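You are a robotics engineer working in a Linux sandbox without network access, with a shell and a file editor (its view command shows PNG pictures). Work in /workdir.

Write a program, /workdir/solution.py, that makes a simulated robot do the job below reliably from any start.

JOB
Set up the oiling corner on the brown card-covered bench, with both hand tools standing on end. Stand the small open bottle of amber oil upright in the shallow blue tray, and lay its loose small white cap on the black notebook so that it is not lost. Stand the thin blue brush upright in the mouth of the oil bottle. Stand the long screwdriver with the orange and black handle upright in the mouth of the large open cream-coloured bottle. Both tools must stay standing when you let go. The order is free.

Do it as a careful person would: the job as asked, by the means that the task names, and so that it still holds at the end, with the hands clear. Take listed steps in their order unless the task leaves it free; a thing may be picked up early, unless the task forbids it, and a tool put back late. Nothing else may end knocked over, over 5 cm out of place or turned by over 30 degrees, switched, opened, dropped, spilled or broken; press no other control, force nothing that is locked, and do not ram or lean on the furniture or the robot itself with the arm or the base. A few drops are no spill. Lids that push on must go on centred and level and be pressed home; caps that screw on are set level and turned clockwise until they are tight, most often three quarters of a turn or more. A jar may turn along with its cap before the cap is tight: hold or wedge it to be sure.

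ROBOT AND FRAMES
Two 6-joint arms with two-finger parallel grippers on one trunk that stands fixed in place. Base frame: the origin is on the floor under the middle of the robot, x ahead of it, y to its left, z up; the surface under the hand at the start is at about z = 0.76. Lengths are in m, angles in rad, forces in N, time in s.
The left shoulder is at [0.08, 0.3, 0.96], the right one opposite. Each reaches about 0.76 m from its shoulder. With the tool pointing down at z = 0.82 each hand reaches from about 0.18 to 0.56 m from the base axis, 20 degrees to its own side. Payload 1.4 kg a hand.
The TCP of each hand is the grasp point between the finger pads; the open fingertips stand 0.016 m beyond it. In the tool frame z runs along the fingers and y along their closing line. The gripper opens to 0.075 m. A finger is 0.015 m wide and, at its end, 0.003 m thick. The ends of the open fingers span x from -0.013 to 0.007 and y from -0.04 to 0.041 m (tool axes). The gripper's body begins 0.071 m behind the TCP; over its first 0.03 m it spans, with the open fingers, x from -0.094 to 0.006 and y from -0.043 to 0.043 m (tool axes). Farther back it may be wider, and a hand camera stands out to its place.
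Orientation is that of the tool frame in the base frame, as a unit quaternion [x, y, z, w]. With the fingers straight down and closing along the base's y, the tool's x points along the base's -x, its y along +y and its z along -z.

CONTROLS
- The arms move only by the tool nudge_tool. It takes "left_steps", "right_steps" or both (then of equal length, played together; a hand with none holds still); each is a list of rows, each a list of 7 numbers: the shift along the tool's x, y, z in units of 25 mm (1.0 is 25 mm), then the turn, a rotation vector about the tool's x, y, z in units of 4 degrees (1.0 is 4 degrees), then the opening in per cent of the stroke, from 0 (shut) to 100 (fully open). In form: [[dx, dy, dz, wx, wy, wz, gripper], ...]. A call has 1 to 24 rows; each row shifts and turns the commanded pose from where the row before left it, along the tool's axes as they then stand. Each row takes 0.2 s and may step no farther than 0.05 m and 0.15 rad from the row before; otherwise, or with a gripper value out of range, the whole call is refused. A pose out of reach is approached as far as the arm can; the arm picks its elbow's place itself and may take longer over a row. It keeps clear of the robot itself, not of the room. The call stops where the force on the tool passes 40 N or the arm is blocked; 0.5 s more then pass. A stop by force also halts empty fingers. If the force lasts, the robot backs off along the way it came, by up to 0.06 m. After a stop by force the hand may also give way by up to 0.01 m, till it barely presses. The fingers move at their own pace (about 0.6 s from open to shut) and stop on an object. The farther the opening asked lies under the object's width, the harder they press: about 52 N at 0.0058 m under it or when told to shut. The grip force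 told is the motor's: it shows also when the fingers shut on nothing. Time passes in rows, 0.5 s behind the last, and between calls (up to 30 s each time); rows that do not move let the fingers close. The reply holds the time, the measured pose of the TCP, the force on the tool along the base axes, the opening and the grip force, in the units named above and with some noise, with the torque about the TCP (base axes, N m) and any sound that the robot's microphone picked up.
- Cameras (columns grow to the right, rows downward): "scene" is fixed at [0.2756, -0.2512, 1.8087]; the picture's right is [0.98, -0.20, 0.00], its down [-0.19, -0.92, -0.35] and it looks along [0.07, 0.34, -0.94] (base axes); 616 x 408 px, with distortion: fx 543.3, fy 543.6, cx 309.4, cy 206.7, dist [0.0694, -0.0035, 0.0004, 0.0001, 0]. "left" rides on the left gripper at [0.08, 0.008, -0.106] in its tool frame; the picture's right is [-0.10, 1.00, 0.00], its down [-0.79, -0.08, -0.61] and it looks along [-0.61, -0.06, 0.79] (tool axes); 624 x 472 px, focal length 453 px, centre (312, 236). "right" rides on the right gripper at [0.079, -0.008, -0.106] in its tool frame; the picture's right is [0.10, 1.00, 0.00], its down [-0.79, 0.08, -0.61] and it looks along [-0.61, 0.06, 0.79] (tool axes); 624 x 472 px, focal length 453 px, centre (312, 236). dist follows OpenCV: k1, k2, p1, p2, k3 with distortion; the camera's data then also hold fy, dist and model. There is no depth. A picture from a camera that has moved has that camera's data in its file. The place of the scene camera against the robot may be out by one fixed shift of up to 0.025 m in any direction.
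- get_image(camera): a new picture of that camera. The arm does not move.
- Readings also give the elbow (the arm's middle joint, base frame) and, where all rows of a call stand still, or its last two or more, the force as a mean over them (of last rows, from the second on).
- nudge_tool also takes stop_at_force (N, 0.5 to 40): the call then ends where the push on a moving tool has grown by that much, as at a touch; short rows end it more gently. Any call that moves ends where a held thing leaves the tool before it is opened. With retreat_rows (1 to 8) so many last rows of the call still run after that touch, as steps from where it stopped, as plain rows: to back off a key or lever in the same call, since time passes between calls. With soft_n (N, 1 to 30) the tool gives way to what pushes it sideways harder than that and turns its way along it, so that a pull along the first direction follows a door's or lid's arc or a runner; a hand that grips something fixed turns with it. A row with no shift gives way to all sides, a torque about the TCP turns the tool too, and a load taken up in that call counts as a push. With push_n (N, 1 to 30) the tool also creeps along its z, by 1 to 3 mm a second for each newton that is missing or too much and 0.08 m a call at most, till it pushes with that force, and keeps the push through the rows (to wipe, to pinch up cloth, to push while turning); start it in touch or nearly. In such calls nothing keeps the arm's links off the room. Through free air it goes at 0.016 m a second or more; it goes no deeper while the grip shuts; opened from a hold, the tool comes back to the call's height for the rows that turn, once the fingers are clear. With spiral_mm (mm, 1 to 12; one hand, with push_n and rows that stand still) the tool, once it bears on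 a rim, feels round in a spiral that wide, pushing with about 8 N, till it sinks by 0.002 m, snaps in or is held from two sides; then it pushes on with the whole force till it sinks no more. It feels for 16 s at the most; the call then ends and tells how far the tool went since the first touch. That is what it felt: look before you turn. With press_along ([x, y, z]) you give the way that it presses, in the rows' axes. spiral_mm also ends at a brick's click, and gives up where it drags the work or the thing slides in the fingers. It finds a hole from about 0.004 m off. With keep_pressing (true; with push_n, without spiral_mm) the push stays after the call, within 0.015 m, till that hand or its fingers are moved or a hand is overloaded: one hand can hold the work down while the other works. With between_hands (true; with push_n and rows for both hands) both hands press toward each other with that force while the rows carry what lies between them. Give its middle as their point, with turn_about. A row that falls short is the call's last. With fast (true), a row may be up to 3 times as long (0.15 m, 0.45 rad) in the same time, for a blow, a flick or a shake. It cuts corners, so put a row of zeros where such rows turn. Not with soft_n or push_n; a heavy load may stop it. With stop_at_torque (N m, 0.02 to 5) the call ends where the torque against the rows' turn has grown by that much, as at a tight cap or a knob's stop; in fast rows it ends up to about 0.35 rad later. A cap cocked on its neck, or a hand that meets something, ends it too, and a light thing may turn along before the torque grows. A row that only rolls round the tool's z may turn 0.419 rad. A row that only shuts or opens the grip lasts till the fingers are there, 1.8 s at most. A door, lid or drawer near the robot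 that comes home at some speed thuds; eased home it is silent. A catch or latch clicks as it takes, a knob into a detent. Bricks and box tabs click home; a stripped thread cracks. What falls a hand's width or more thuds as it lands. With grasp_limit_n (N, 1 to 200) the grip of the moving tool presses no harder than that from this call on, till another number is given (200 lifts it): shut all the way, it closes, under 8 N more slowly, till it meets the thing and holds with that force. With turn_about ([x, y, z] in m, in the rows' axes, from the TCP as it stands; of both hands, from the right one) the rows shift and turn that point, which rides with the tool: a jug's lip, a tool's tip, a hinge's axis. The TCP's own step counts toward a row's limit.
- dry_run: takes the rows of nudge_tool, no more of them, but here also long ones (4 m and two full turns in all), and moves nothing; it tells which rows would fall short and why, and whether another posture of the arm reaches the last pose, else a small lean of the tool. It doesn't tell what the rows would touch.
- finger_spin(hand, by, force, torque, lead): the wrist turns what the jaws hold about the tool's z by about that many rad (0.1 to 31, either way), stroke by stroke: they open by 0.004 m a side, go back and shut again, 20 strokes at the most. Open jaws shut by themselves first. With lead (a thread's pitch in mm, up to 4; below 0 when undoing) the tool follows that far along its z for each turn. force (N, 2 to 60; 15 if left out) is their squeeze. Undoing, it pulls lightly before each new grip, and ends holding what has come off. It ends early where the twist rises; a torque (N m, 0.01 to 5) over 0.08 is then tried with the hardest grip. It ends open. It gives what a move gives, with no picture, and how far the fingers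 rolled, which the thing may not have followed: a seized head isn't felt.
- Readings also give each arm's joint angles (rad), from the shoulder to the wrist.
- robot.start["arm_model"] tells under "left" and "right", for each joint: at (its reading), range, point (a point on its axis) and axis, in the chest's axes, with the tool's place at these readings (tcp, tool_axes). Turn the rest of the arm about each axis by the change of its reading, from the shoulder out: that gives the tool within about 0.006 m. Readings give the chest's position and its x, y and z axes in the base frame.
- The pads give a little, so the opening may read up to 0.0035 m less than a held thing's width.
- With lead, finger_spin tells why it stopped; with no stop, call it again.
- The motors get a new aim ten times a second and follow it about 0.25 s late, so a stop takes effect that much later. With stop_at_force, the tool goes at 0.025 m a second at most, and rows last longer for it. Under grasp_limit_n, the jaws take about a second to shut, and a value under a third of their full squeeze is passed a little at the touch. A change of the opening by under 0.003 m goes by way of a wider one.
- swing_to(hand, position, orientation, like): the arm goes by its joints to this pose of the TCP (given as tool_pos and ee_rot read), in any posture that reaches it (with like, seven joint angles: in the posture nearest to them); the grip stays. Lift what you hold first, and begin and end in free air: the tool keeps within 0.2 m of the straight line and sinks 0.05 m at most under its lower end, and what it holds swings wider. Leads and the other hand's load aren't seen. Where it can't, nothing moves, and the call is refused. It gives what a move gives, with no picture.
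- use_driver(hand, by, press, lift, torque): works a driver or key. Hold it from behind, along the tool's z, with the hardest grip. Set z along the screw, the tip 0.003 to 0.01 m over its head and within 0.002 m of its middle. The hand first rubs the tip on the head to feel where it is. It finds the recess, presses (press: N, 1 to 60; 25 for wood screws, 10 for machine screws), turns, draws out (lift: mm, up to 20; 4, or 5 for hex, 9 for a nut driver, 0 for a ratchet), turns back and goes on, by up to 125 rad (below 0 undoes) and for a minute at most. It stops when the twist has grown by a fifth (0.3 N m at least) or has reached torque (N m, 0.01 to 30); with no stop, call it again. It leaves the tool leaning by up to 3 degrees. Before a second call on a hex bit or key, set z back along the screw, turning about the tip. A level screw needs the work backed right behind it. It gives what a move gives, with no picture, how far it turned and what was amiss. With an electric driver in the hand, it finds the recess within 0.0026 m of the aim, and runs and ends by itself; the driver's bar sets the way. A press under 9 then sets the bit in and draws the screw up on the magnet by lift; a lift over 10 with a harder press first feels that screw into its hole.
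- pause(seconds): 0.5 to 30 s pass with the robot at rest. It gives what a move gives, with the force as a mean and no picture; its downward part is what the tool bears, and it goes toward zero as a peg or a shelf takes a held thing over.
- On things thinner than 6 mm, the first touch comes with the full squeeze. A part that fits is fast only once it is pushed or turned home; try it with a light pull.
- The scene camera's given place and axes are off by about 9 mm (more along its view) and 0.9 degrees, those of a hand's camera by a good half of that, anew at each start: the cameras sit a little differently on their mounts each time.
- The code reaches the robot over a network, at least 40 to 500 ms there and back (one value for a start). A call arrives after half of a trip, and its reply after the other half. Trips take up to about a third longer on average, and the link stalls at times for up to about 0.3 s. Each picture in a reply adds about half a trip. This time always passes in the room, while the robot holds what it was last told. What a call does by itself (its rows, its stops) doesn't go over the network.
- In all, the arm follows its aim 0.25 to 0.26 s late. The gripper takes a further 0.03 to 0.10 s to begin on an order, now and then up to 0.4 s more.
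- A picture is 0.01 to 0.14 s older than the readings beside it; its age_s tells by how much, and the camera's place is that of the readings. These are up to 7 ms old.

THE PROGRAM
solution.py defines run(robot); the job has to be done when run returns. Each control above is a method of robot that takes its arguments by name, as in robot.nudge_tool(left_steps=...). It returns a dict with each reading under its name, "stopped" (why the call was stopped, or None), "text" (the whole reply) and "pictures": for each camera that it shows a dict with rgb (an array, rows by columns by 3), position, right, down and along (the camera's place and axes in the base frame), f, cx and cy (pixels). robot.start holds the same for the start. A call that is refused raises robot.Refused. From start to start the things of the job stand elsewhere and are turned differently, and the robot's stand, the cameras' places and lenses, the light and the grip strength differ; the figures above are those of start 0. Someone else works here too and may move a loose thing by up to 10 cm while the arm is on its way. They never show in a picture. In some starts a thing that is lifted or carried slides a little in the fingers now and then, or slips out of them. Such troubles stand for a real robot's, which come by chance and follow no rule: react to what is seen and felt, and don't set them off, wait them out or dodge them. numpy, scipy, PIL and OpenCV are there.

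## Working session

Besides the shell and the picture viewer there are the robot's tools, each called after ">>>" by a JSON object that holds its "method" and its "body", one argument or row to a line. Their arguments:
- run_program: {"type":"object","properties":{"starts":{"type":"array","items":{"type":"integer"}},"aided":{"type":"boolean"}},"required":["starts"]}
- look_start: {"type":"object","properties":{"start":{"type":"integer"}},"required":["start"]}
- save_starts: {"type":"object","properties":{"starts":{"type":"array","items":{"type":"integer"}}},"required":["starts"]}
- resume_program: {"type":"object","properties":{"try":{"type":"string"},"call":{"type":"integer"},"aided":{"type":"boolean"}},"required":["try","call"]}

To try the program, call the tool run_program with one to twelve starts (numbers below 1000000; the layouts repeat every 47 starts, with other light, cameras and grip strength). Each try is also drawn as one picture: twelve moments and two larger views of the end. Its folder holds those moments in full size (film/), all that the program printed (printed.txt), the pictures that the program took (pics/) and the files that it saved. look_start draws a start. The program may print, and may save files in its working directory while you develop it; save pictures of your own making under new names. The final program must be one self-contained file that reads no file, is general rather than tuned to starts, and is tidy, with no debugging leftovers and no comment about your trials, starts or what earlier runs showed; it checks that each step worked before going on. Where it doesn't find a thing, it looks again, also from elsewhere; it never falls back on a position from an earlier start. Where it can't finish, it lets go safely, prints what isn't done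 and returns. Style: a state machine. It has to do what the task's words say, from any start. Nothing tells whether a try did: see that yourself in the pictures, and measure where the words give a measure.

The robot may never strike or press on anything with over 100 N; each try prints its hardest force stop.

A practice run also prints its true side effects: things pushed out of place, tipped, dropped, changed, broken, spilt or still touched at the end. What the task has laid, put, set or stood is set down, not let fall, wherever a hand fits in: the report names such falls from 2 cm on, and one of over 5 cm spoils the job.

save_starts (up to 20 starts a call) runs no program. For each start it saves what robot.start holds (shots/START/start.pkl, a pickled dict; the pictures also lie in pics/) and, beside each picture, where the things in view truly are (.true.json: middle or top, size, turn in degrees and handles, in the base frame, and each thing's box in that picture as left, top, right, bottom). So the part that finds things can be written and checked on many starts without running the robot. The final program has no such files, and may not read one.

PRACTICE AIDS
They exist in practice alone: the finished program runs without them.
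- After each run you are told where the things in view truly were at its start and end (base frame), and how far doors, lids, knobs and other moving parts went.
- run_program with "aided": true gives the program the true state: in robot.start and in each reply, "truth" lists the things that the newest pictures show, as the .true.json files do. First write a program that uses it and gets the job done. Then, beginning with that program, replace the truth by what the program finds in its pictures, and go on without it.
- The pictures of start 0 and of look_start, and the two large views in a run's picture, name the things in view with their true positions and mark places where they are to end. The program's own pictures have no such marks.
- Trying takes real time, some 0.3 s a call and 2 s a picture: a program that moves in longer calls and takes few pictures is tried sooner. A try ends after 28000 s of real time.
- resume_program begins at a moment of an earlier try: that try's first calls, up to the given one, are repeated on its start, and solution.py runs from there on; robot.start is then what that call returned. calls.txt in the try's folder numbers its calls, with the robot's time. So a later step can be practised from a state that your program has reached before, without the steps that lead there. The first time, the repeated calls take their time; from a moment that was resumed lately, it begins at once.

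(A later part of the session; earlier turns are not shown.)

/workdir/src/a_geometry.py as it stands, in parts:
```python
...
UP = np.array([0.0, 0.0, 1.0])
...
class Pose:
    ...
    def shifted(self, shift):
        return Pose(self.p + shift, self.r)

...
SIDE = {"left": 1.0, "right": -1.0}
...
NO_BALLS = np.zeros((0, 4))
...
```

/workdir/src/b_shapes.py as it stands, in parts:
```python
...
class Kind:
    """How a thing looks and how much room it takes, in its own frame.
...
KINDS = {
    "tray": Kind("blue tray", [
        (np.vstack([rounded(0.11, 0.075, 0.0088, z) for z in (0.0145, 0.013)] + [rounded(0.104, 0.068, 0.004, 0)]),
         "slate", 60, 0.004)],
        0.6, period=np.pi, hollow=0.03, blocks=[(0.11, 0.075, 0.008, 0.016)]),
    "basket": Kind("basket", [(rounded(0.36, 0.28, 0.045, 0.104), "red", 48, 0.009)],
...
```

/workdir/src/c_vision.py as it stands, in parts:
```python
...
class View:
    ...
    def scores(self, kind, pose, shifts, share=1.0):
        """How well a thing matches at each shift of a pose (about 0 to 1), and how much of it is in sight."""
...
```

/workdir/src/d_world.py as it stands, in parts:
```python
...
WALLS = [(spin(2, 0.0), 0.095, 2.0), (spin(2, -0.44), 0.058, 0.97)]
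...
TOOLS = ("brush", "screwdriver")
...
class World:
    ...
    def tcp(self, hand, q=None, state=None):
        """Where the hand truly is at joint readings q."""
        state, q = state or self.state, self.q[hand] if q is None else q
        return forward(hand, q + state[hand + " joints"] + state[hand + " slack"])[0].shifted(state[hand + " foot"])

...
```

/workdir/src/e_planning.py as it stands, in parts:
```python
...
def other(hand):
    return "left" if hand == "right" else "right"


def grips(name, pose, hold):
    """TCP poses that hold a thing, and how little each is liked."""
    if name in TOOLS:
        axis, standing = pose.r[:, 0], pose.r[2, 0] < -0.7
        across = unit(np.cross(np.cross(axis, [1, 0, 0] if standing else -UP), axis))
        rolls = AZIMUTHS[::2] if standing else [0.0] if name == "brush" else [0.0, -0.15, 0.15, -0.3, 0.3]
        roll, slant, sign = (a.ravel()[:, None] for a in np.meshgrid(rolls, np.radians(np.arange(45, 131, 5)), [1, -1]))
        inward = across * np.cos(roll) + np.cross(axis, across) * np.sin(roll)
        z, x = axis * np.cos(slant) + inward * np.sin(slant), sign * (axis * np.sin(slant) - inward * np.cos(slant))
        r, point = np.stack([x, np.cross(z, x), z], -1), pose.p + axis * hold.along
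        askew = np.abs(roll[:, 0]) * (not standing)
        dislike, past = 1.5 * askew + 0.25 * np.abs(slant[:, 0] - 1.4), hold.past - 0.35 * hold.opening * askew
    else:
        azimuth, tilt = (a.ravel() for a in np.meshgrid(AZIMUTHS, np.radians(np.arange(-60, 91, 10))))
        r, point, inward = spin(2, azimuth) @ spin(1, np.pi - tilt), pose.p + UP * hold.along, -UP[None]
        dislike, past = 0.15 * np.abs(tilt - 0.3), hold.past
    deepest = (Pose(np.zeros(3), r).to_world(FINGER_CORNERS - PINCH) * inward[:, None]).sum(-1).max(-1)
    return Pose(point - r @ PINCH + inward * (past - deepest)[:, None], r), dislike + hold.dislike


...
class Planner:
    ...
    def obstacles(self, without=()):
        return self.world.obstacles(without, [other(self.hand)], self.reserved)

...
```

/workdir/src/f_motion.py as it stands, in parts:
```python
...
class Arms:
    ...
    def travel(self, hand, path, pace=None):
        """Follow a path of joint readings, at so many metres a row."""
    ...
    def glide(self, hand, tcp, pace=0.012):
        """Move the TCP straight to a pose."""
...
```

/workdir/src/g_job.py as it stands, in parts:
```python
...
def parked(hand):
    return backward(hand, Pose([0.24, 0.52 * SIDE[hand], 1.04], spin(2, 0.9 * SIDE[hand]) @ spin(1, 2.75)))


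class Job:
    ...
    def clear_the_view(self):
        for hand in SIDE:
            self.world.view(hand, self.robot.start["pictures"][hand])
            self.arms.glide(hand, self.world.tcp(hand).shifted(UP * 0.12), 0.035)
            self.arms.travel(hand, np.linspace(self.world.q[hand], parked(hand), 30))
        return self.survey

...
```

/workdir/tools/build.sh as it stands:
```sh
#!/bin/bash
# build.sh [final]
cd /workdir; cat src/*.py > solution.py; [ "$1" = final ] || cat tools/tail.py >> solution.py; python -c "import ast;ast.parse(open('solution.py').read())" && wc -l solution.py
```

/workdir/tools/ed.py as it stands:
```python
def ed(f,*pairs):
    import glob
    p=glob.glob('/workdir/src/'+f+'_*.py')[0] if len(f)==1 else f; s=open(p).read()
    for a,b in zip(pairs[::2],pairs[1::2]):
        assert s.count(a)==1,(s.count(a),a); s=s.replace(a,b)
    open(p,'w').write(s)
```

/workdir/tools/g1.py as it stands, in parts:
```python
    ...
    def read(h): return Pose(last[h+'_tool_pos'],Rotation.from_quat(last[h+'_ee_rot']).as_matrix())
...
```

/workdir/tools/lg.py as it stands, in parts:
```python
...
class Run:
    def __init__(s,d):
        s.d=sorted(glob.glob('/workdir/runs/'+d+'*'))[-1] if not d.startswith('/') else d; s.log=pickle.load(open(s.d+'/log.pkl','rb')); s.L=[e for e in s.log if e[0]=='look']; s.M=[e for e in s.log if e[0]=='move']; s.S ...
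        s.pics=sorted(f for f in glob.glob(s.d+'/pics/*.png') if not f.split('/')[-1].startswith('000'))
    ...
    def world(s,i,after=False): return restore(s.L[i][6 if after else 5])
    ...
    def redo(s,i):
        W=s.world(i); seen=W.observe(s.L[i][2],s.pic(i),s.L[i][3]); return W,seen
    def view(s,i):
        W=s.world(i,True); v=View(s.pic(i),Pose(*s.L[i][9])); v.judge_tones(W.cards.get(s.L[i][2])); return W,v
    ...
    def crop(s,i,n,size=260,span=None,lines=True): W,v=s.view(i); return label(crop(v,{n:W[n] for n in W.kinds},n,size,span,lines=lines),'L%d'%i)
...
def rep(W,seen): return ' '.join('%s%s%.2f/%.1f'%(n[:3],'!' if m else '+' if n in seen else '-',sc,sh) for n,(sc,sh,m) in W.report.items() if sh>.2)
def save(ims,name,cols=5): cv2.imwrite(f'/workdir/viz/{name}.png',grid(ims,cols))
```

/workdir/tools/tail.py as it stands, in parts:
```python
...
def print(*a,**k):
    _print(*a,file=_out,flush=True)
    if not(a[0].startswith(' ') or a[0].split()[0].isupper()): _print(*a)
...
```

>>> {"method": "run_program", "body": {
  "starts": [1,3,9,12],
  "aided": true
}}

```text
start 1: the program ran to its end; ended at 812 s after 333 calls; force stops 0; side effects: none; picture: runs/015_start1/film.png
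truly, at the start (base frame, m): small oil bottle middle [0.623, -0.136, 0.809], turned -13.0 degrees; bobbin tray middle [0.47, 0.01, 0.769], turned 90.0 degrees; small lint brush middle [0.4, -0.091, 0.764], turned -173.0 degrees; cross screwdriver middle [0.291, -0.093, 0.775], turned -89.0 degrees; large glue bottle middle [0.508, -0.124, 0.846], turned 98.0 degrees; lid middle [0.37, 0.06, 0.768], turned 90.0 degrees; tally book middle [0.295, 0.264, 0.768], turned -166.0 degrees; masking tape roll middle [0.432, -0.2, 0.782], turned 90.0 degrees; shoe upper middle [0.578, 0.211, 0.829], its own corners [[0.586, 0.293, 0.813], [0.522, 0.272, 0.814], [0.567, 0.112, 0.813], [0.644, 0.137, 0.811]], 100% lying open; shoe upper middle [0.577, 0.211, 0.826], its own corners [[0.586, 0.293, 0.811], [0.522, 0.272, 0.81], [0.567, 0.112, 0.81], [0.643, 0.137, 0.809]], 100% lying open; shoe upper middle [0.577, 0.211, 0.824], its own corners [[0.586, 0.293, 0.807], [0.522, 0.272, 0.808], [0.567, 0.112, 0.807], [0.643, 0.137, 0.807]], 100% lying open; shoe upper middle [0.577, 0.211, 0.821], its own corners [[0.586, 0.293, 0.805], [0.522, 0.272, 0.805], [0.567, 0.112, 0.804], [0.643, 0.137, 0.804]], 100% lying open; shoe upper middle [0.578, 0.211, 0.818], its own corners [[0.586, 0.293, 0.802], [0.522, 0.272, 0.802], [0.568, 0.112, 0.802], [0.643, 0.137, 0.802]], 100% lying open; shoe upper middle [0.578, 0.211, 0.816], its own corners [[0.586, 0.293, 0.8], [0.523, 0.272, 0.8], [0.568, 0.112, 0.8], [0.643, 0.137, 0.8]], 100% lying open; red basket middle [0.627, 0.196, 0.814], turned 108.0 degrees; black insole board pack middle [0.627, 0.196, 0.782], turned 108.0 degrees
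truly, at the end (base frame, m): small oil bottle middle [0.623, -0.136, 0.809], turned -13.0 degrees; bobbin tray middle [0.47, 0.01, 0.769], turned 90.0 degrees; small lint brush middle [0.4, -0.091, 0.764], turned -173.0 degrees; cross screwdriver middle [0.511, -0.128, 0.929], turned -5.0 degrees; large glue bottle middle [0.508, -0.124, 0.846], turned 98.0 degrees; lid middle [0.291, 0.261, 0.781], turned 120.0 degrees; tally book middle [0.295, 0.264, 0.768], turned -166.0 degrees; masking tape roll middle [0.432, -0.2, 0.782], turned 90.0 degrees
find: the oil bottle is nowhere to be seen
find: the oil bottle is nowhere to be seen
find: the oil bottle is nowhere to be seen
find: the oil bottle is nowhere to be seen
find: the oil bottle is nowhere to be seen
find: the oil bottle is nowhere to be seen
find: the oil bottle is nowhere to be seen
find: the oil bottle is nowhere to be seen
find: the oil bottle is nowhere to be seen
find: the oil bottle is nowhere to be seen
find: the oil bottle is nowhere to be seen
find: the oil bottle is nowhere to be seen
Not done: standing the oil bottle in the tray
Not done: standing the brush in the oil bottle
end t811 calls 333 cpu 97

start 3: the program ran to its end; ended at 907 s after 319 calls; force stops 0; side effects: none; picture: runs/015_start3/film.png
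truly, at the start (base frame, m): small oil bottle middle [0.557, -0.318, 0.809], turned -153.0 degrees; bobbin tray middle [0.42, -0.09, 0.769], turned 90.0 degrees; small lint brush middle [0.314, -0.254, 0.764], turned -97.0 degrees; cross screwdriver middle [0.223, -0.11, 0.777], turned -89.0 degrees; large glue bottle middle [0.427, -0.203, 0.846], turned -2.0 degrees; lid middle [0.32, -0.04, 0.768], turned 90.0 degrees; tally book middle [0.3, 0.12, 0.768], turned 180.0 degrees; shoe upper middle [0.528, 0.111, 0.829], its own corners [[0.536, 0.193, 0.813], [0.472, 0.172, 0.814], [0.517, 0.012, 0.813], [0.594, 0.037, 0.811]], 100% lying open; shoe upper middle [0.527, 0.111, 0.826], its own corners [[0.536, 0.193, 0.811], [0.472, 0.172, 0.81], [0.517, 0.012, 0.81], [0.593, 0.037, 0.809]], 100% lying open; shoe upper middle [0.527, 0.111, 0.824], its own corners [[0.536, 0.193, 0.807], [0.472, 0.172, 0.808], [0.517, 0.012, 0.807], [0.593, 0.037, 0.807]], 100% lying open; shoe upper middle [0.527, 0.111, 0.821], its own corners [[0.536, 0.193, 0.805], [0.472, 0.172, 0.805], [0.517, 0.012, 0.804], [0.593, 0.037, 0.804]], 100% lying open; shoe upper middle [0.528, 0.111, 0.818], its own corners [[0.536, 0.193, 0.802], [0.472, 0.172, 0.802], [0.518, 0.012, 0.802], [0.593, 0.037, 0.802]], 100% lying open; shoe upper middle [0.528, 0.111, 0.816], its own corners [[0.536, 0.193, 0.8], [0.473, 0.172, 0.8], [0.518, 0.012, 0.8], [0.593, 0.037, 0.8]], 100% lying open; red basket middle [0.577, 0.096, 0.814], turned 108.0 degrees; black insole board pack middle [0.577, 0.096, 0.782], turned 108.0 degrees; shoe upper middle [0.631, 0.098, 0.813], its own corners [[0.583, 0.159, 0.837], [0.642, 0.182, 0.818], [0.696, 0.025, 0.813], [0.622, -0.001, 0.825]], 100% lying open
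truly, at the end (base frame, m): small oil bottle middle [0.557, -0.318, 0.809], turned -153.0 degrees; bobbin tray middle [0.42, -0.09, 0.769], turned 90.0 degrees; small lint brush middle [0.34, -0.062, 0.766], turned -67.0 degrees; cross screwdriver middle [0.223, -0.11, 0.777], turned -89.0 degrees; large glue bottle middle [0.427, -0.203, 0.846], turned -2.0 degrees; lid middle [0.299, 0.119, 0.781], turned 105.0 degrees; tally book middle [0.3, 0.12, 0.768], turned -180.0 degrees; masking tape roll middle [0.382, -0.3, 0.782], turned 90.0 degrees; lid middle [0.662, -0.373, 0.945], turned 90.0 degrees
find: the oil bottle is nowhere to be seen
find: the oil bottle is nowhere to be seen
find: the oil bottle is nowhere to be seen
find: the oil bottle is nowhere to be seen
find: the oil bottle is nowhere to be seen
find: the oil bottle is nowhere to be seen
find: the oil bottle is nowhere to be seen
find: the oil bottle is nowhere to be seen
align: the oil bottle is not to be seen at the goal
align: the oil bottle is not to be seen at the goal
plan: there is no room for standing the screwdriver in the cream bottle
plan: there is no room for standing the screwdriver in the cream bottle
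plan: there is no room for standing the screwdriver in the cream bottle
find: the oil bottle is nowhere to be seen
find: the oil bottle is nowhere to be seen
plan: there is no room for standing the screwdriver in the cream bottle
plan: there is no room for standing the screwdriver in the cream bottle
plan: there is no room for standing the screwdriver in the cream bottle
Not done: standing the oil bottle in the tray
Not done: standing the brush in the oil bottle
Not done: standing the screwdriver in the cream bottle
end t827 calls 319 cpu 247

start 9: the program ran to its end; ended at 1403 s after 433 calls; force stops 0; side effects: none; picture: runs/015_start9/film.png
truly, at the start (base frame, m): small oil bottle middle [0.697, -0.148, 0.809], turned -19.0 degrees; bobbin tray middle [0.52, 0.01, 0.769], turned 90.0 degrees; small lint brush middle [0.455, -0.12, 0.764], turned 15.0 degrees; cross screwdriver middle [0.335, -0.068, 0.775], turned 75.0 degrees; large glue bottle middle [0.6, -0.181, 0.846], turned 106.0 degrees; lid middle [0.42, 0.06, 0.768], turned 90.0 degrees; tally book middle [0.361, 0.204, 0.768], turned 3.0 degrees; masking tape roll middle [0.482, -0.2, 0.782], turned 90.0 degrees; shoe upper middle [0.628, 0.211, 0.829], its own corners [[0.636, 0.293, 0.813], [0.572, 0.272, 0.814], [0.617, 0.112, 0.813], [0.694, 0.137, 0.811]], 100% lying open; shoe upper middle [0.627, 0.211, 0.826], its own corners [[0.636, 0.293, 0.811], [0.572, 0.272, 0.81], [0.617, 0.112, 0.81], [0.693, 0.137, 0.809]], 100% lying open; shoe upper middle [0.627, 0.211, 0.824], its own corners [[0.636, 0.293, 0.807], [0.572, 0.272, 0.808], [0.617, 0.112, 0.807], [0.693, 0.137, 0.807]], 100% lying open; shoe upper middle [0.627, 0.211, 0.821], its own corners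 [[0.636, 0.293, 0.805], [0.572, 0.272, 0.805], [0.617, 0.112, 0.804], [0.693, 0.137, 0.804]], 100% lying open; shoe upper middle [0.628, 0.211, 0.818], its own corners [[0.636, 0.293, 0.802], [0.572, 0.272, 0.802], [0.618, 0.112, 0.802], [0.693, 0.137, 0.802]], 100% lying open; shoe upper middle [0.628, 0.211, 0.816], its own corners [[0.636, 0.293, 0.8], [0.573, 0.272, 0.8], [0.618, 0.112, 0.8], [0.693, 0.137, 0.8]], 100% lying open; red basket middle [0.677, 0.196, 0.814], turned 108.0 degrees; strap snippet middle [0.428, -0.012, 0.762], its own corners [[0.436, -0.021, 0.762], [0.433, -0.002, 0.762], [0.419, -0.004, 0.762], [0.422, -0.023, 0.762]], 100% lying open
truly, at the end (base frame, m): small oil bottle middle [0.697, -0.148, 0.809], turned -19.0 degrees; bobbin tray middle [0.52, 0.01, 0.769], turned 90.0 degrees; small lint brush middle [0.455, -0.12, 0.764], turned 15.0 degrees; cross screwdriver middle [0.381, -0.063, 0.775], turned 45.0 degrees; large glue bottle middle [0.6, -0.181, 0.846], turned 106.0 degrees; lid middle [0.361, 0.203, 0.781], turned 126.0 degrees; tally book middle [0.361, 0.204, 0.768], turned 3.0 degrees
find: the oil bottle is nowhere to be seen
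find: the oil bottle is nowhere to be seen
find: the oil bottle is nowhere to be seen
find: the oil bottle is nowhere to be seen
find: the oil bottle is nowhere to be seen
find: the oil bottle is nowhere to be seen
find: the oil bottle is nowhere to be seen
find: the oil bottle is nowhere to be seen
find: the oil bottle is nowhere to be seen
find: the cream bottle is nowhere to be seen
find: the cream bottle is nowhere to be seen
find: the cream bottle is nowhere to be seen
find: the oil bottle is nowhere to be seen
find: the oil bottle is nowhere to be seen
find: the oil bottle is nowhere to be seen
align: the cream bottle is not to be seen at the goal
find: the cream bottle is nowhere to be seen
align: the screwdriver is not to be seen at the goal
Not done: standing the oil bottle in the tray
Not done: standing the brush in the oil bottle
Not done: standing the screwdriver in the cream bottle
end t1403 calls 433 cpu 758

start 12: the program ran to its end; ended at 573 s after 308 calls; force stops 0; side effects: none; picture: runs/015_start12/film.png
truly, at the start (base frame, m): small oil bottle middle [0.557, -0.264, 0.809], turned 75.0 degrees; bobbin tray middle [0.42, -0.04, 0.769], turned 90.0 degrees; small lint brush middle [0.293, -0.081, 0.766], turned -94.0 degrees; cross screwdriver middle [0.23, -0.095, 0.777], turned -98.0 degrees; large glue bottle middle [0.458, -0.174, 0.846], turned 98.0 degrees; lid middle [0.32, 0.01, 0.768], turned 90.0 degrees; tally book middle [0.26, 0.243, 0.768], turned -88.0 degrees; masking tape roll middle [0.382, -0.25, 0.782], turned 90.0 degrees; small tape roll middle [0.625, -0.267, 0.766], turned 90.0 degrees; water bottle middle [0.662, -0.323, 0.855], turned 90.0 degrees; lid middle [0.662, -0.323, 0.945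], turned 90.0 degrees; strap snippet middle [0.328, -0.062, 0.762], its own corners [[0.336, -0.071, 0.762], [0.333, -0.052, 0.762], [0.319, -0.054, 0.762], [0.322, -0.073, 0.762]], 100% lying open; shoe upper middle [0.528, 0.161, 0.829], its own corners [[0.536, 0.243, 0.813], [0.472, 0.222, 0.814], [0.517, 0.062, 0.813], [0.594, 0.087, 0.811]], 100% lying open; shoe upper middle [0.527, 0.161, 0.826], its own corners [[0.536, 0.243, 0.811], [0.472, 0.222, 0.81], [0.517, 0.062, 0.81], [0.593, 0.087, 0.809]], 100% lying open; shoe upper middle [0.527, 0.161, 0.824], its own corners [[0.536, 0.243, 0.807], [0.472, 0.222, 0.808], [0.517, 0.062, 0.807], [0.593, 0.087, 0.807]], 100% lying open; shoe upper middle [0.527, 0.161, 0.821], its own corners [[0.536, 0.243, 0.805], [0.472, 0.222, 0.805], [0.517, 0.062, 0.804], [0.593, 0.087, 0.804]], 100% lying open
truly, at the end (base frame, m): small oil bottle middle [0.557, -0.264, 0.809], turned 75.0 degrees; bobbin tray middle [0.42, -0.04, 0.769], turned 90.0 degrees; small lint brush middle [0.293, -0.081, 0.766], turned -94.0 degrees; cross screwdriver middle [0.456, -0.175, 0.93], turned -124.0 degrees; large glue bottle middle [0.458, -0.174, 0.846], turned 98.0 degrees; lid middle [0.261, 0.237, 0.781], turned 102.0 degrees; tally book middle [0.26, 0.243, 0.768], turned -88.0 degrees; masking tape roll middle [0.382, -0.25, 0.782], turned 90.0 degrees
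find: the oil bottle is nowhere to be seen
find: the oil bottle is nowhere to be seen
find: the oil bottle is nowhere to be seen
find: the oil bottle is nowhere to be seen
find: the oil bottle is nowhere to be seen
find: the oil bottle is nowhere to be seen
find: the oil bottle is nowhere to be seen
find: the oil bottle is nowhere to be seen
find: the oil bottle is nowhere to be seen
find: the oil bottle is nowhere to be seen
find: the oil bottle is nowhere to be seen
find: the oil bottle is nowhere to be seen
Not done: standing the oil bottle in the tray
Not done: standing the brush in the oil bottle
end t573 calls 308 cpu 85
```

```bash
cd /workdir; for s in 1 3 9 12; do echo == $s; head -28 runs/015_start$s/dev.txt | cut -c1-190; done
```

```text
== 1
SURVEY None c4 t10 cpu0  
   L0 c5 s tra!0.93/1.0 bas!0.93/1.0 not!0.88/1.0 glu!0.96/1.0 oil-0.04/1.0 cap!0.81/1.0 scr!0.83/1.0 bru!0.78/1.0 tap!0.95/1.0 sho!0.62/1.0
   L1 c6 s tra+0.97/1.0 not+0.90/1.0 glu+0.96/1.0 oil-0.05/1.0 cap+0.80/1.0 scr+0.84/1.0 bru+0.89/1.0
   L2 c7 s tra+0.97/1.0 not+0.90/1.0 glu+0.96/1.0 oil-0.02/1.0 cap+0.83/1.0 scr+0.85/1.0 bru+0.90/1.0
   L3 c9 r oil-0.14/1.0 cap-0.12/1.0 scr+0.84/0.5 bru+0.97/0.9
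   L4 c11 r glu-0.63/0.3 oil-0.00/1.0
   L5 c13 r not+0.97/0.4 oil-0.00/1.0
   L6 c15 r tra+0.93/0.6 oil-0.00/1.0
   L7 c17 r glu+0.85/0.5 oil-0.00/1.0
   L8 c19 r oil-0.17/1.0 scr+0.88/0.5 bru+0.91/0.7
   L9 c22 l tra+0.98/1.0 bru-0.50/0.2
   L10 c24 l tra+0.83/0.3 glu+0.89/0.9 bru+0.97/1.0
   L11 c26 l tra+1.00/0.6 cap+0.75/1.0 scr+0.75/0.3 bru+0.98/1.0
   L12 c29 l cap-0.32/0.4 scr+0.93/1.0 bru+0.99/1.0
   L13 c32 r tra+1.00/0.9 cap+0.67/0.7
   L14 c34 r tra+0.62/0.2 glu+0.86/0.9 bru+1.00/0.6
   L15 c36 r scr+0.77/0.4 bru+0.97/1.0
   L16 c38 r cap+0.73/0.8 scr+0.94/1.0 bru+0.98/1.0
CHOOSE None c38 t110 cpu19  
   L17 c40 s tra+0.98/1.0 not+0.87/1.0 glu+0.96/1.0 oil-0.00/1.0 cap+0.80/1.0 scr+0.79/1.0 bru+0.89/1.0
FIND cap c40 t116 cpu20  
PLAN cap c40 t116 cpu20  
REACH cap c40 t116 cpu22 left cap m1.79 w28 tilt29 
   L18 c43 s tra+1.00/0.5 not+0.71/0.4 glu+0.96/1.0 scr+0.78/0.7 bru+0.85/0.6
   L19 c44 l tra+1.00/0.6 not-0.65/0.3 cap+0.75/1.0
      settle 3.0: 4.1 5.0 1.5 strain 3.2 err [-1.1  0.9 -0.6]
      settle 3.0: 35.6 2.1 strain 5.5 err [ 0.6 -1.5  1.3]
   L20 c48 l tra+1.00/0.4 cap+0.65/1.0
== 3
      TEXT ['left hand out of reach, approached as far as the arm can: row 6 (row 6: joint 4 at its end (1 is at the shoulder); short by 0.007 m and 0.0 rad)', "left joints allow a turn abou
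SURVEY None c4 t10 cpu0  
   L0 c5 s tra!0.94/1.0 bas!1.00/1.0 not!0.98/1.0 glu!0.94/1.0 oil-0.20/1.0 cap!0.96/1.0 scr!0.88/1.0 bru!0.72/1.0 tap!0.97/1.0 sho!0.82/1.0
   L1 c6 s tra+0.95/1.0 not+1.00/1.0 glu+0.95/1.0 oil-0.09/1.0 cap+0.94/1.0 scr+0.88/0.8 bru+0.76/1.0
   L2 c7 s tra+0.95/1.0 not+1.00/1.0 glu+0.96/1.0 oil-0.10/1.0 cap+0.94/1.0 scr+0.87/0.8 bru+0.76/1.0
   L3 c9 r tra+0.64/0.9 oil-0.17/1.0
   L4 c11 r tra+0.89/0.4 glu-0.56/0.2 oil-0.00/1.0
   L5 c13 r not+0.77/0.5 oil-0.00/1.0
   L6 c15 r tra+0.99/0.6 oil-0.00/1.0
   L7 c17 r oil-0.00/1.0
   L8 c19 r tra+0.98/0.6 oil-0.22/1.0 scr+0.73/0.2 bru+1.00/0.8
   L9 c23 l tra+1.00/0.7 cap-0.29/0.3
   L10 c25 l glu+0.93/1.0 bru+0.87/0.4
   L11 c28 l bru+0.98/1.0
   L12 c30 l scr+0.69/1.0
   L13 c34 r tra+1.00/0.8 cap+0.83/1.0
   L14 c36 r glu+0.83/1.0 bru+0.93/1.0
   L15 c38 r scr+0.68/0.4 bru+0.98/1.0
   L16 c41 r tra+0.68/0.3 not+0.89/0.4 scr-0.59/1.0
CHOOSE None c41 t116 cpu14  
   L17 c44 s tra+0.96/1.0 not+1.00/1.0 glu+0.96/1.0 oil-0.00/1.0 cap+0.95/1.0 scr+0.73/1.0 bru+0.75/1.0
FIND cap c44 t125 cpu15  
PLAN cap c44 t125 cpu15  
REACH cap c44 t125 cpu19 left cap m1.78 w28 tilt29 
   L18 c47 s tra+0.96/0.7 not+0.90/0.4 glu+0.96/1.0 scr+0.76/1.0 bru+0.75/1.0
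   L19 c48 l tra+0.86/0.7 cap+0.76/1.0 scr+0.61/0.8 bru+0.77/1.0
      settle 3.0: 5.1 4.1 2.6 strain 6.2 err [ 1.2 -2.2  0.7]
      settle 3.0: 35.5 3.5 1.4 strain 5.9 err [ 0.8 -0.6  1. ]
== 9
SURVEY None c4 t9 cpu0  
   L0 c5 s tra!0.89/1.0 bas!0.83/1.0 not!0.92/1.0 glu-0.00/1.0 oil-0.00/1.0 cap!0.92/1.0 scr!0.72/1.0 bru!0.69/1.0 tap!0.88/1.0
   L1 c6 s tra+0.94/1.0 not+0.97/1.0 glu-0.00/1.0 oil-0.00/1.0 cap+0.91/1.0 scr+0.70/1.0 bru+0.78/1.0
   L2 c7 s tra+0.95/1.0 not+0.98/1.0 glu-0.00/1.0 cap+0.91/1.0 scr+0.70/1.0 bru+0.78/1.0
   L3 c9 r tra+0.78/0.7 not-0.43/0.3 glu-0.26/1.0 cap-0.17/0.9 scr+0.91/0.4 bru+0.99/1.0
   L4 c11 r tra+1.00/0.4 glu-0.00/1.0 bru+0.99/0.9
   L5 c13 r not+0.95/0.3 glu-0.14/1.0
   L6 c15 r tra+0.96/0.6 not+0.96/0.3 glu-0.24/1.0
   L7 c17 r glu-0.10/1.0
   L8 c19 r glu-0.38/1.0 scr+0.67/0.9
   L9 c21 s tra+0.95/1.0 not+0.97/1.0 oil-0.00/1.0 cap+0.90/1.0 scr+0.70/1.0 bru+0.79/1.0
   L10 c23 r not+1.00/0.8 oil-0.19/1.0 cap+0.71/1.0 scr+0.79/0.5
   L11 c25 r oil-0.05/1.0 bru+1.00/0.9
   L12 c27 l tra-0.44/1.0 not-0.40/0.2 oil!0.48/1.0 cap+0.75/1.0 scr+0.66/0.3
   L13 c32 l tra+0.92/0.6 oil-0.37/0.9 cap+0.78/1.0 bru+0.98/0.5
   L14 c34 l oil-0.13/0.2 bru+0.99/1.0
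   L15 c36 l tra+0.99/0.6 oil-0.11/1.0 cap+0.81/1.0
   L16 c38 l scr+0.77/1.0 bru+1.00/0.6
   L17 c41 r tra+0.99/0.5 oil-0.00/1.0 bru+0.99/0.6
   L18 c43 r bru+0.99/1.0
   L19 c45 r tra+0.74/0.3 oil-0.27/1.0 bru+0.57/0.2
   L20 c48 r not+0.80/0.4 scr+0.72/1.0
CHOOSE None c48 t200 cpu112  
   L21 c51 s tra+0.96/0.8 not+0.97/1.0 glu-0.00/1.0 oil-0.35/0.9 cap+0.90/1.0 scr+0.70/1.0 bru+0.78/1.0
FIND cap c51 t207 cpu115  
PLAN cap c51 t207 cpu115  
REACH cap c51 t207 cpu118 left cap m1.81 w28 tilt29 
   L22 c54 s tra+0.96/0.8 not+0.87/0.7 oil-0.35/0.9 cap+0.86/0.5 scr+0.70/1.0 bru+0.79/1.0
== 12
SURVEY None c4 t9 cpu0  
   L0 c5 s tra!0.94/1.0 bas!1.00/1.0 not!1.00/1.0 glu!0.92/1.0 oil-0.03/1.0 cap!0.84/1.0 scr!0.87/1.0 bru!0.78/1.0 tap!0.95/1.0 sho!0.80/1.0
   L1 c6 s tra+0.95/1.0 not+1.00/0.6 glu+0.93/1.0 oil-0.00/1.0 cap+0.84/1.0 scr+0.88/1.0 bru+0.84/1.0
   L2 c7 s tra+0.95/1.0 not+1.00/0.6 glu+0.94/1.0 oil-0.00/1.0 cap+0.84/1.0 scr+0.88/1.0 bru+0.84/1.0
   L3 c9 r tra+0.95/0.8 oil-0.15/1.0 cap+0.79/1.0 scr+0.65/0.3 bru+0.96/0.6
   L4 c11 r tra+0.99/0.8 glu+0.94/1.0 oil-0.00/1.0
   L5 c13 r not+0.72/0.7 oil-0.29/1.0
   L6 c15 r tra+1.00/0.8 oil-0.08/1.0
   L7 c17 r oil-0.00/1.0
   L8 c19 r oil-0.22/1.0
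   L9 c22 l tra+0.82/0.9 glu-0.45/0.2 bru+0.92/0.8
   L10 c24 l glu+0.88/0.9
   L11 c27 l cap+0.77/1.0 scr+0.72/0.5 bru+0.98/1.0
   L12 c29 l tra-0.58/0.3 cap+0.92/0.2 scr+0.91/1.0 bru+0.99/0.9
   L13 c32 r tra+1.00/0.9 cap-0.62/0.9 bru!0.69/0.2
   L14 c34 r tra-0.49/0.2 glu+0.75/1.0
   L15 c36 r cap+0.79/0.6 scr+0.66/0.7 bru!0.97/1.0
   L16 c38 r tra+0.98/0.6 not+0.85/0.7 cap-0.65/0.4 scr+0.78/1.0 bru+0.96/1.0
CHOOSE None c38 t85 cpu15  
   L17 c41 s tra+0.95/1.0 not+1.00/0.6 glu+0.93/1.0 oil-0.00/1.0 cap+0.83/1.0 scr+0.88/1.0 bru+0.85/1.0
FIND cap c41 t92 cpu15  
PLAN cap c41 t92 cpu15  
REACH cap c41 t92 cpu18 left cap m1.76 w28 tilt29 
   L18 c45 s tra+0.96/0.7 glu+0.93/1.0 cap-0.56/0.2 scr+0.90/1.0 bru+0.86/1.0
   L19 c46 l tra+0.89/0.5 cap+0.75/1.0 scr+0.75/0.7 bru+0.88/1.0
      settle 3.0: 1.5 strain 6.9 err [-0.4  1.   0.9]
      settle 3.0: 37.2 3.6 0.7 strain 3.2 err [-0.1 -0.4 -0.5]
   L20 c49 l tra+0.80/0.4 cap+0.70/1.0 scr+0.79/0.6 bru+0.90/1.0
```

```bash
cd /workdir/tools && export OMP_NUM_THREADS=1 OPENBLAS_NUM_THREADS=1; cat > /tmp/e.py <<'E'
import sys; sys.path.insert(0,'/workdir/tools')
from ed import ed
ed('d','''    def obstacles(self, without=(), arms=(), reserved=NO_BALLS):
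        """What the arms must keep clear of."""
''','''    def obstacles(self, without=(), arms=(), reserved=NO_BALLS, walls=WALLS):
        """What the arms must keep clear of; without the walls, what blocks the view."""
''','in zip(WALLS, self.depths):\n            blocks','in zip(walls, self.depths):\n            blocks',
'if camera in SIDE and hand != camera])','if camera in SIDE and hand != camera], walls=())')
ed('e','self.world.obstacles(without, [other(self.hand)]).hide','self.world.obstacles(without, [other(self.hand)], walls=()).hide')
E
python /tmp/e.py; cat > /tmp/a.py <<'E'
exec(open('/workdir/tools/lg.py').read())
for s in (1,3,9,12):
    R=Run('015_start%d'%s if s!=1 else '/workdir/runs/015_start1'); W,seen=R.redo(0); print(s,rep(W,seen))
E
python /tmp/a.py; grep -h TEXT ../runs/015*/dev.txt | cut -c1-330 | sort | uniq -c | head; sed -n '28,75p' ../runs/015_start12/dev.txt | cut -c1-150; grep -n -A45 "REACH screwdriver" ../runs/015_start12/dev.txt | cut -c1-150
```

```text
1 tra!0.93/1.0 bas!0.91/1.0 not!0.88/1.0 glu!0.96/1.0 oil!0.71/1.0 cap!0.81/1.0 scr!0.83/1.0 bru!0.78/1.0 tap!0.95/1.0 sho!0.88/1.0
3 tra!0.94/1.0 bas!0.99/1.0 not!0.98/1.0 glu!0.94/1.0 oil!0.64/1.0 cap!0.96/1.0 scr!0.88/1.0 bru!0.72/1.0 tap!0.97/1.0 sho!0.91/1.0
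9 tra!0.89/1.0 bas!0.98/1.0 not!0.92/1.0 glu!0.89/1.0 oil!0.73/1.0 cap!0.92/1.0 scr!0.72/1.0 bru!0.69/1.0 tap!0.85/1.0 sho!0.89/1.0
12 tra!0.94/1.0 bas!0.99/1.0 not!1.00/1.0 glu!0.92/1.0 oil!0.67/1.0 cap!0.84/1.0 scr!0.87/1.0 bru!0.78/1.0 tap!0.95/1.0 sho!0.90/1.0
      1       TEXT ['left hand out of reach, approached as far as the arm can: row 6 (row 6: joint 4 at its end (1 is at the shoulder); short by 0.007 m and 0.0 rad)', "left joints allow a turn about the tool's z of: [2.094, -2.094]"]
   L20 c49 l tra+0.80/0.4 cap+0.70/1.0 scr+0.79/0.6 bru+0.90/1.0
      settle 1.7: 15.3 0.7 strain 6.2 err [-0.3 -0.6  0.1]
      settle 2.0: 8.7 1.3 strain 5.7 err [-0.4 -0.9 -0.9]
GRASP cap c51 t108 cpu20  
      settle 4.0: 25.0 0.3 strain 5.8 err [-0.2 -0.1 -0.2]
   L21 c54 l tra+0.78/0.3 cap-0.56/0.7 scr+0.77/0.5 bru-0.25/0.5
CARRY cap c54 t114 cpu20 width 0.0268 
   L22 c56 l tra+0.65/0.6 not-0.38/0.2 cap-0.63/0.7
ALIGN cap c56 t120 cpu21 width 0.0268 
   L23 c57 s tra+0.96/1.0 not+0.92/0.4 glu+0.93/1.0 scr+0.89/1.0 bru+0.85/1.0
      settle 1.5: 1.9 1.8 0.8 strain 1.9 err [0.7 0.4 0.2]
LOWER cap c59 t122 cpu21  
      settle 2.0: 13.2 0.8 strain 4.0 err [ 0.5 -0.6 -0.3]
      settle 2.0: 12.7 0.9 strain 3.1 err [-0.4 -0.6  0.4]
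      settle 1.5: 9.4 1.1 strain 3.2 err [-0.2 -1.   0.3]
LET_GO cap c62 t126 cpu21 width 0.0268 
CHOOSE cap c64 t130 cpu21  
   L24 c67 s tra+0.96/1.0 not+1.00/0.6 glu+0.93/1.0 oil-0.00/1.0 cap+0.97/1.0 scr+0.89/1.0 bru+0.85/1.0
FIND cap c67 t136 cpu22  
CHOOSE cap c67 t136 cpu22  
   L25 c68 s tra+0.96/1.0 not+1.00/0.6 glu+0.93/1.0 oil-0.00/1.0 cap+0.98/1.0 scr+0.89/1.0 bru+0.85/1.0
FIND oil c68 t136 cpu22  
   L26 c69 s tra+0.96/1.0 not+1.00/0.6 glu+0.93/1.0 oil-0.00/1.0 cap+0.98/1.0 scr+0.89/1.0 bru+0.85/1.0
   L27 c72 r tra+0.95/0.8 oil-0.11/1.0 scr-0.54/0.3 bru+0.99/0.9
   L28 c74 r tra+0.82/0.3 glu+0.88/0.9 oil-0.00/1.0
   L29 c76 r not+0.71/0.8 oil-0.00/1.0 cap+0.65/0.4
   L30 c78 r tra+1.00/0.8 not-0.56/0.3 oil-0.00/1.0
   L31 c80 r glu+0.71/0.3 oil-0.00/1.0
   L32 c82 r tra+0.99/0.5 oil-0.00/1.0
find: the oil bottle is nowhere to be seen
RECOVER oil c82 t161 cpu27  
CHOOSE oil c82 t161 cpu27  
   L33 c84 s tra+0.96/1.0 not+1.00/0.6 glu+0.93/1.0 oil-0.00/1.0 cap+0.98/1.0 scr+0.89/1.0 bru+0.85/1.0
FIND oil c84 t165 cpu27  
   L34 c85 s tra+0.96/1.0 not+1.00/0.6 glu+0.93/1.0 oil-0.00/1.0 cap+0.98/1.0 scr+0.89/1.0 bru+0.85/1.0
   L35 c87 r tra+1.00/0.9 oil-0.12/1.0 bru+1.00/0.6
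   L36 c89 r tra+1.00/0.5 glu+0.87/0.8 oil-0.00/1.0
   L37 c91 r not+0.75/0.7 oil-0.00/1.0
   L38 c93 r tra+1.00/0.8 oil-0.00/1.0
   L39 c95 r glu+0.97/0.7 oil-0.00/1.0
   L40 c97 r oil-0.10/1.0 bru+0.91/0.7
find: the oil bottle is nowhere to be seen
RECOVER oil c97 t188 cpu31  
CHOOSE oil c97 t188 cpu31  
   L41 c100 s tra+0.96/1.0 not+1.00/0.6 glu+0.93/1.0 oil-0.00/1.0 cap+0.98/1.0 scr+0.89/1.0 bru+0.85/1.0
FIND oil c100 t195 cpu32  
   L42 c101 s tra+0.96/1.0 not+1.00/0.6 glu+0.93/1.0 oil-0.00/1.0 cap+0.98/1.0 scr+0.89/1.0 bru+0.85/1.0
   L43 c103 r tra+0.99/0.9 oil-0.13/1.0 bru+1.00/0.6
159:REACH screwdriver c209 t396 cpu64 right screwdriver m1.42 w32 tilt17 
160-   L98 c212 s not+0.99/0.6 glu+0.95/0.9 cap+0.97/1.0 scr+0.91/0.7 bru+0.63/0.2
161-   L99 c213 r not-0.40/0.2 scr+0.88/0.6 bru+0.96/0.4
162-      settle 3.0: 12.1 1.4 strain 4.1 err [ 0.   0.9 -1.1]
163-      settle 3.0: 35.0 2.7 strain 3.4 err [ 2.2 -1.5 -0.5]
164-   L100 c216 r scr+0.83/0.7 bru+1.00/0.5
165-      settle 1.7: 19.4 2.1 1.0 strain 4.2 err [ 0.2 -1.   0.2]
166-      settle 2.0: 9.3 0.8 strain 3.9 err [ 0.4  0.4 -0.6]
167-GRASP screwdriver c219 t411 cpu66  
168-      settle 4.0: 40.0 4.0 strain 9.2 err [-0.9 -0.9 -3.8]
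169-   L101 c222 r scr+0.77/0.5 bru+1.00/0.6
170-CARRY screwdriver c222 t414 cpu66 width 0.0315 
171-   L102 c225 r scr+0.86/0.5
172-ALIGN screwdriver c225 t424 cpu67 width 0.0315 
173-   L103 c226 s tra+0.97/1.0 not+1.00/0.6 glu+0.92/0.8 cap+0.98/1.0 bru+0.86/1.0
174-   L104 c229 l glu+0.88/0.6 scr+0.94/0.7
175-   L105 c231 l glu+0.93/0.8 scr+0.92/0.5
176-      settle 1.5: 4.5 1.4 strain 13.2 err [ 0.2 -1.  -1. ]
177-LOWER screwdriver c232 t436 cpu68  
178-      settle 2.0: 21.8 2.7 1.7 strain 8.6 err [ 0.4 -0.6 -1.6]
179-      settle 2.0: 21.2 1.2 strain 3.8 err [-0.   0.1  1.2]
180-      settle 2.0: 24.0 0.5 strain 2.7 err [0.2 0.  0.5]
181-      settle 2.0: 23.3 1.6 strain 2.5 err [ 1.2 -0.9 -0.4]
182-      settle 2.0: 22.4 1.0 strain 2.2 err [-0.1  0.4  0.9]
183-   L106 c239 s not-0.39/0.2 bru+0.85/1.0
184-   L107 c240 l glu+0.97/0.7 scr+0.80/0.7
185-   L108 c242 l glu+0.93/0.7 scr+0.83/0.6
186-      settle 0.8: 6.2 1.0 0.9 1.1 2.0 1.5 1.3 2.7 0.5 strain 5.8 err [ 0.2 -0.5  0.2]
187-      settle 1.5: 5.2 1.4 strain 1.8 err [-0.1  1.   0.9]
188-LET_GO screwdriver c251 t456 cpu69 width 0.0315 
189-CHOOSE screwdriver c253 t459 cpu69  lean 0.7
190-   L109 c256 s tra+0.96/1.0 not+1.00/0.6 glu+0.93/0.7 oil-0.00/1.0 cap+0.98/1.0 scr+0.70/0.8 bru+0.85/1.0
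191-FIND screwdriver c256 t469 cpu70  
192-   L110 c259 r tra+1.00/0.6 glu+0.87/0.6 scr+0.89/0.7
193-   L111 c261 r glu+0.85/0.6 scr+0.86/0.7
194-CHOOSE screwdriver c261 t478 cpu71  lean 1.6
195-   L112 c263 s tra+0.96/1.0 not+1.00/0.6 glu+0.93/0.6 oil-0.00/1.0 cap+0.98/1.0 scr+0.71/0.8 bru+0.85/1.0
196-FIND brush c263 t483 cpu71  
197-   L113 c264 s tra+0.96/1.0 not+1.00/0.6 glu+0.93/0.6 oil-0.00/1.0 cap+0.98/1.0 scr+0.72/0.8 bru+0.85/1.0
198-   L114 c266 r tra+0.98/0.8 oil-0.13/1.0 bru+1.00/0.6
199-   L115 c268 r glu+0.82/0.7 oil-0.00/1.0 scr-0.52/0.2
200-   L116 c270 r not+0.75/0.9 oil-0.00/1.0 cap+0.77/1.0
201-   L117 c272 r tra+1.00/0.7 oil-0.00/1.0
202-   L118 c274 r glu+0.92/0.6 oil-0.00/1.0 scr-0.54/0.3
203-   L119 c276 r tra+0.98/1.0 oil-0.35/1.0
204-find: the oil bottle is nowhere to be seen
```

```bash
cd /workdir/tools && export OMP_NUM_THREADS=1 OPENBLAS_NUM_THREADS=1; cat > /tmp/e.py <<'E'
import sys; sys.path.insert(0,'/workdir/tools')
from ed import ed
ed('d','''        if name in TOOLS:
            flipped_score''','''        if name in TOOLS and shown > 0.6:
            flipped_score''')
ed('g','''            self.arms.glide(hand, self.world.tcp(hand).shifted(UP * 0.12), 0.035)
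            self.arms.travel(hand, np.linspace(self.world.q[hand], parked(hand), 30))
''','''            raised = self.world.q[hand] - [0, 0.38, 0, 0, 0, 0]
            self.arms.travel(hand, np.linspace(self.world.q[hand], raised, 10))
            self.arms.travel(hand, np.linspace(raised, parked(hand), 30))
''')
ed('/workdir/tools/lg.py',"s.d=sorted(glob.glob('/workdir/runs/'+d+'*'))[-1] if not d.startswith('/') else d;","s.d='/workdir/runs/'+d if glob.glob('/workdir/runs/'+d) else sorted(glob.glob('/workdir/runs/'+d+'*'))[-1];")
E
python /tmp/e.py; cat > /tmp/a.py <<'E'
exec(open('/workdir/tools/lg.py').read())
ims=[]
for s,idx in ((1,(11,12,13,19,20)),(12,(13,16,19,20,21)),(3,(13,19,20,21,22))):
    R=Run('015_start%d'%s); row=[];row2=[]
    for i in idx:
        W,v=R.view(i); im=R.crop(i,'cap',190,.035); row.append(im)
        v.hidden=lambda p:np.zeros(len(p),bool); k=KINDS['cap']; parts=[]
        for o in k.outlines: parts.append(v.scores(Kind('',[o],0),W['cap'],np.zeros((1,3)))[0][0])
        print(s,i,np.round(parts,2))
        v.image=np.repeat(v.tones['white'][...,None],3,2)*255; row2.append(crop(v,{'cap':W['cap']},'cap',190,.035,lines=False))
    ims+=row+row2
save(ims,'a',5)
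E
python /tmp/a.py
```

```text
1 11 [0.44 0.81 1.  ]
1 12 [0.45 0.19 0.  ]
1 13 [0.71 0.77 1.  ]
1 19 [0.62 0.83 1.  ]
1 20 [0.57 0.89 1.  ]
12 13 [0.42 0.37 1.  ]
12 16 [0.29 0.45 0.7 ]
12 19 [0.47 1.   1.  ]
12 20 [0.41 0.92 0.91]
12 21 [0.16 0.4  0.66]
3 13 [0.8  0.85 1.  ]
3 19 [0.49 0.96 1.  ]
3 20 [0.44 0.96 1.  ]
3 21 [0.08 0.19 0.33]
3 22 [0.04 0.1  0.16]
```

View /workdir/viz/a.png

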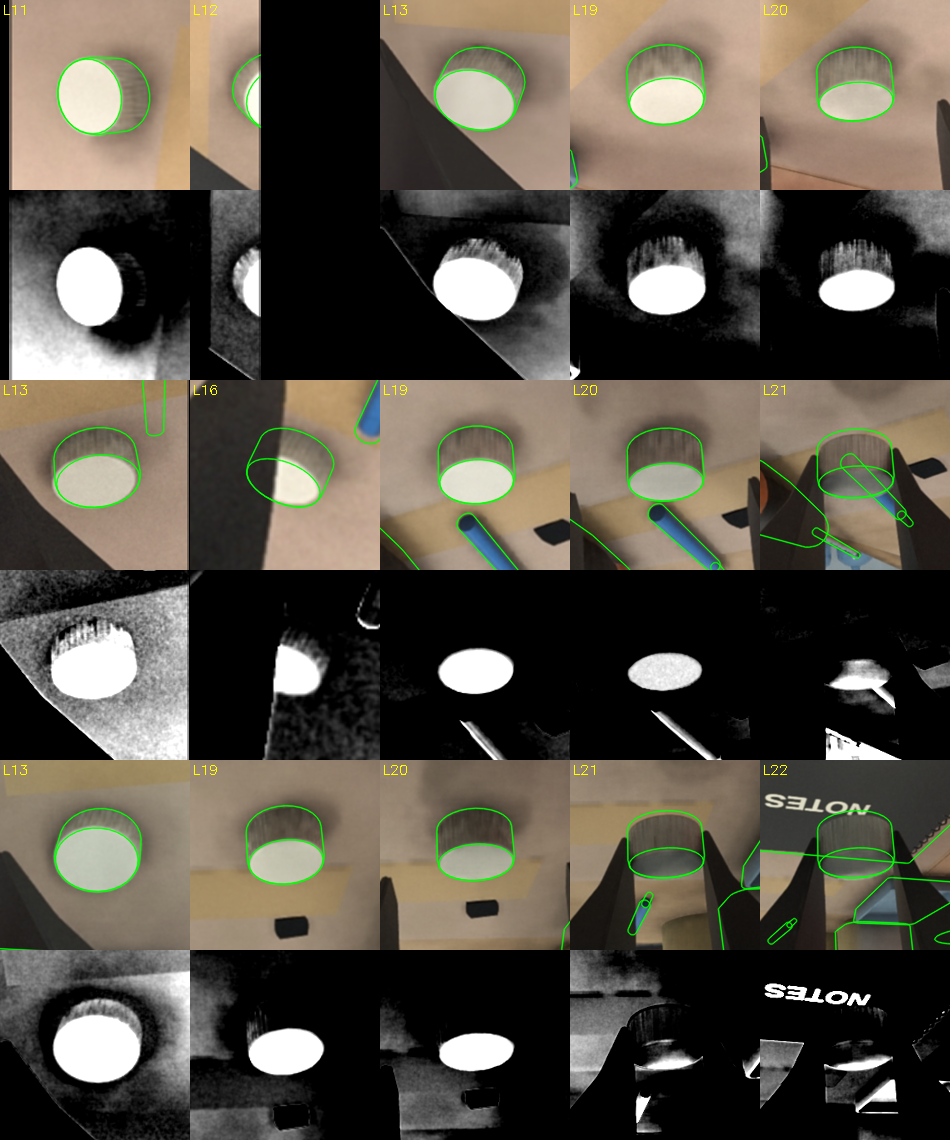

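```bash
cd /workdir/tools && python -c "
from ed import ed
ed('b','0.65, blocks=[(0.028','0.58, blocks=[(0.028')" && cd .. && tools/build.sh
```

```text
1569 solution.py
```

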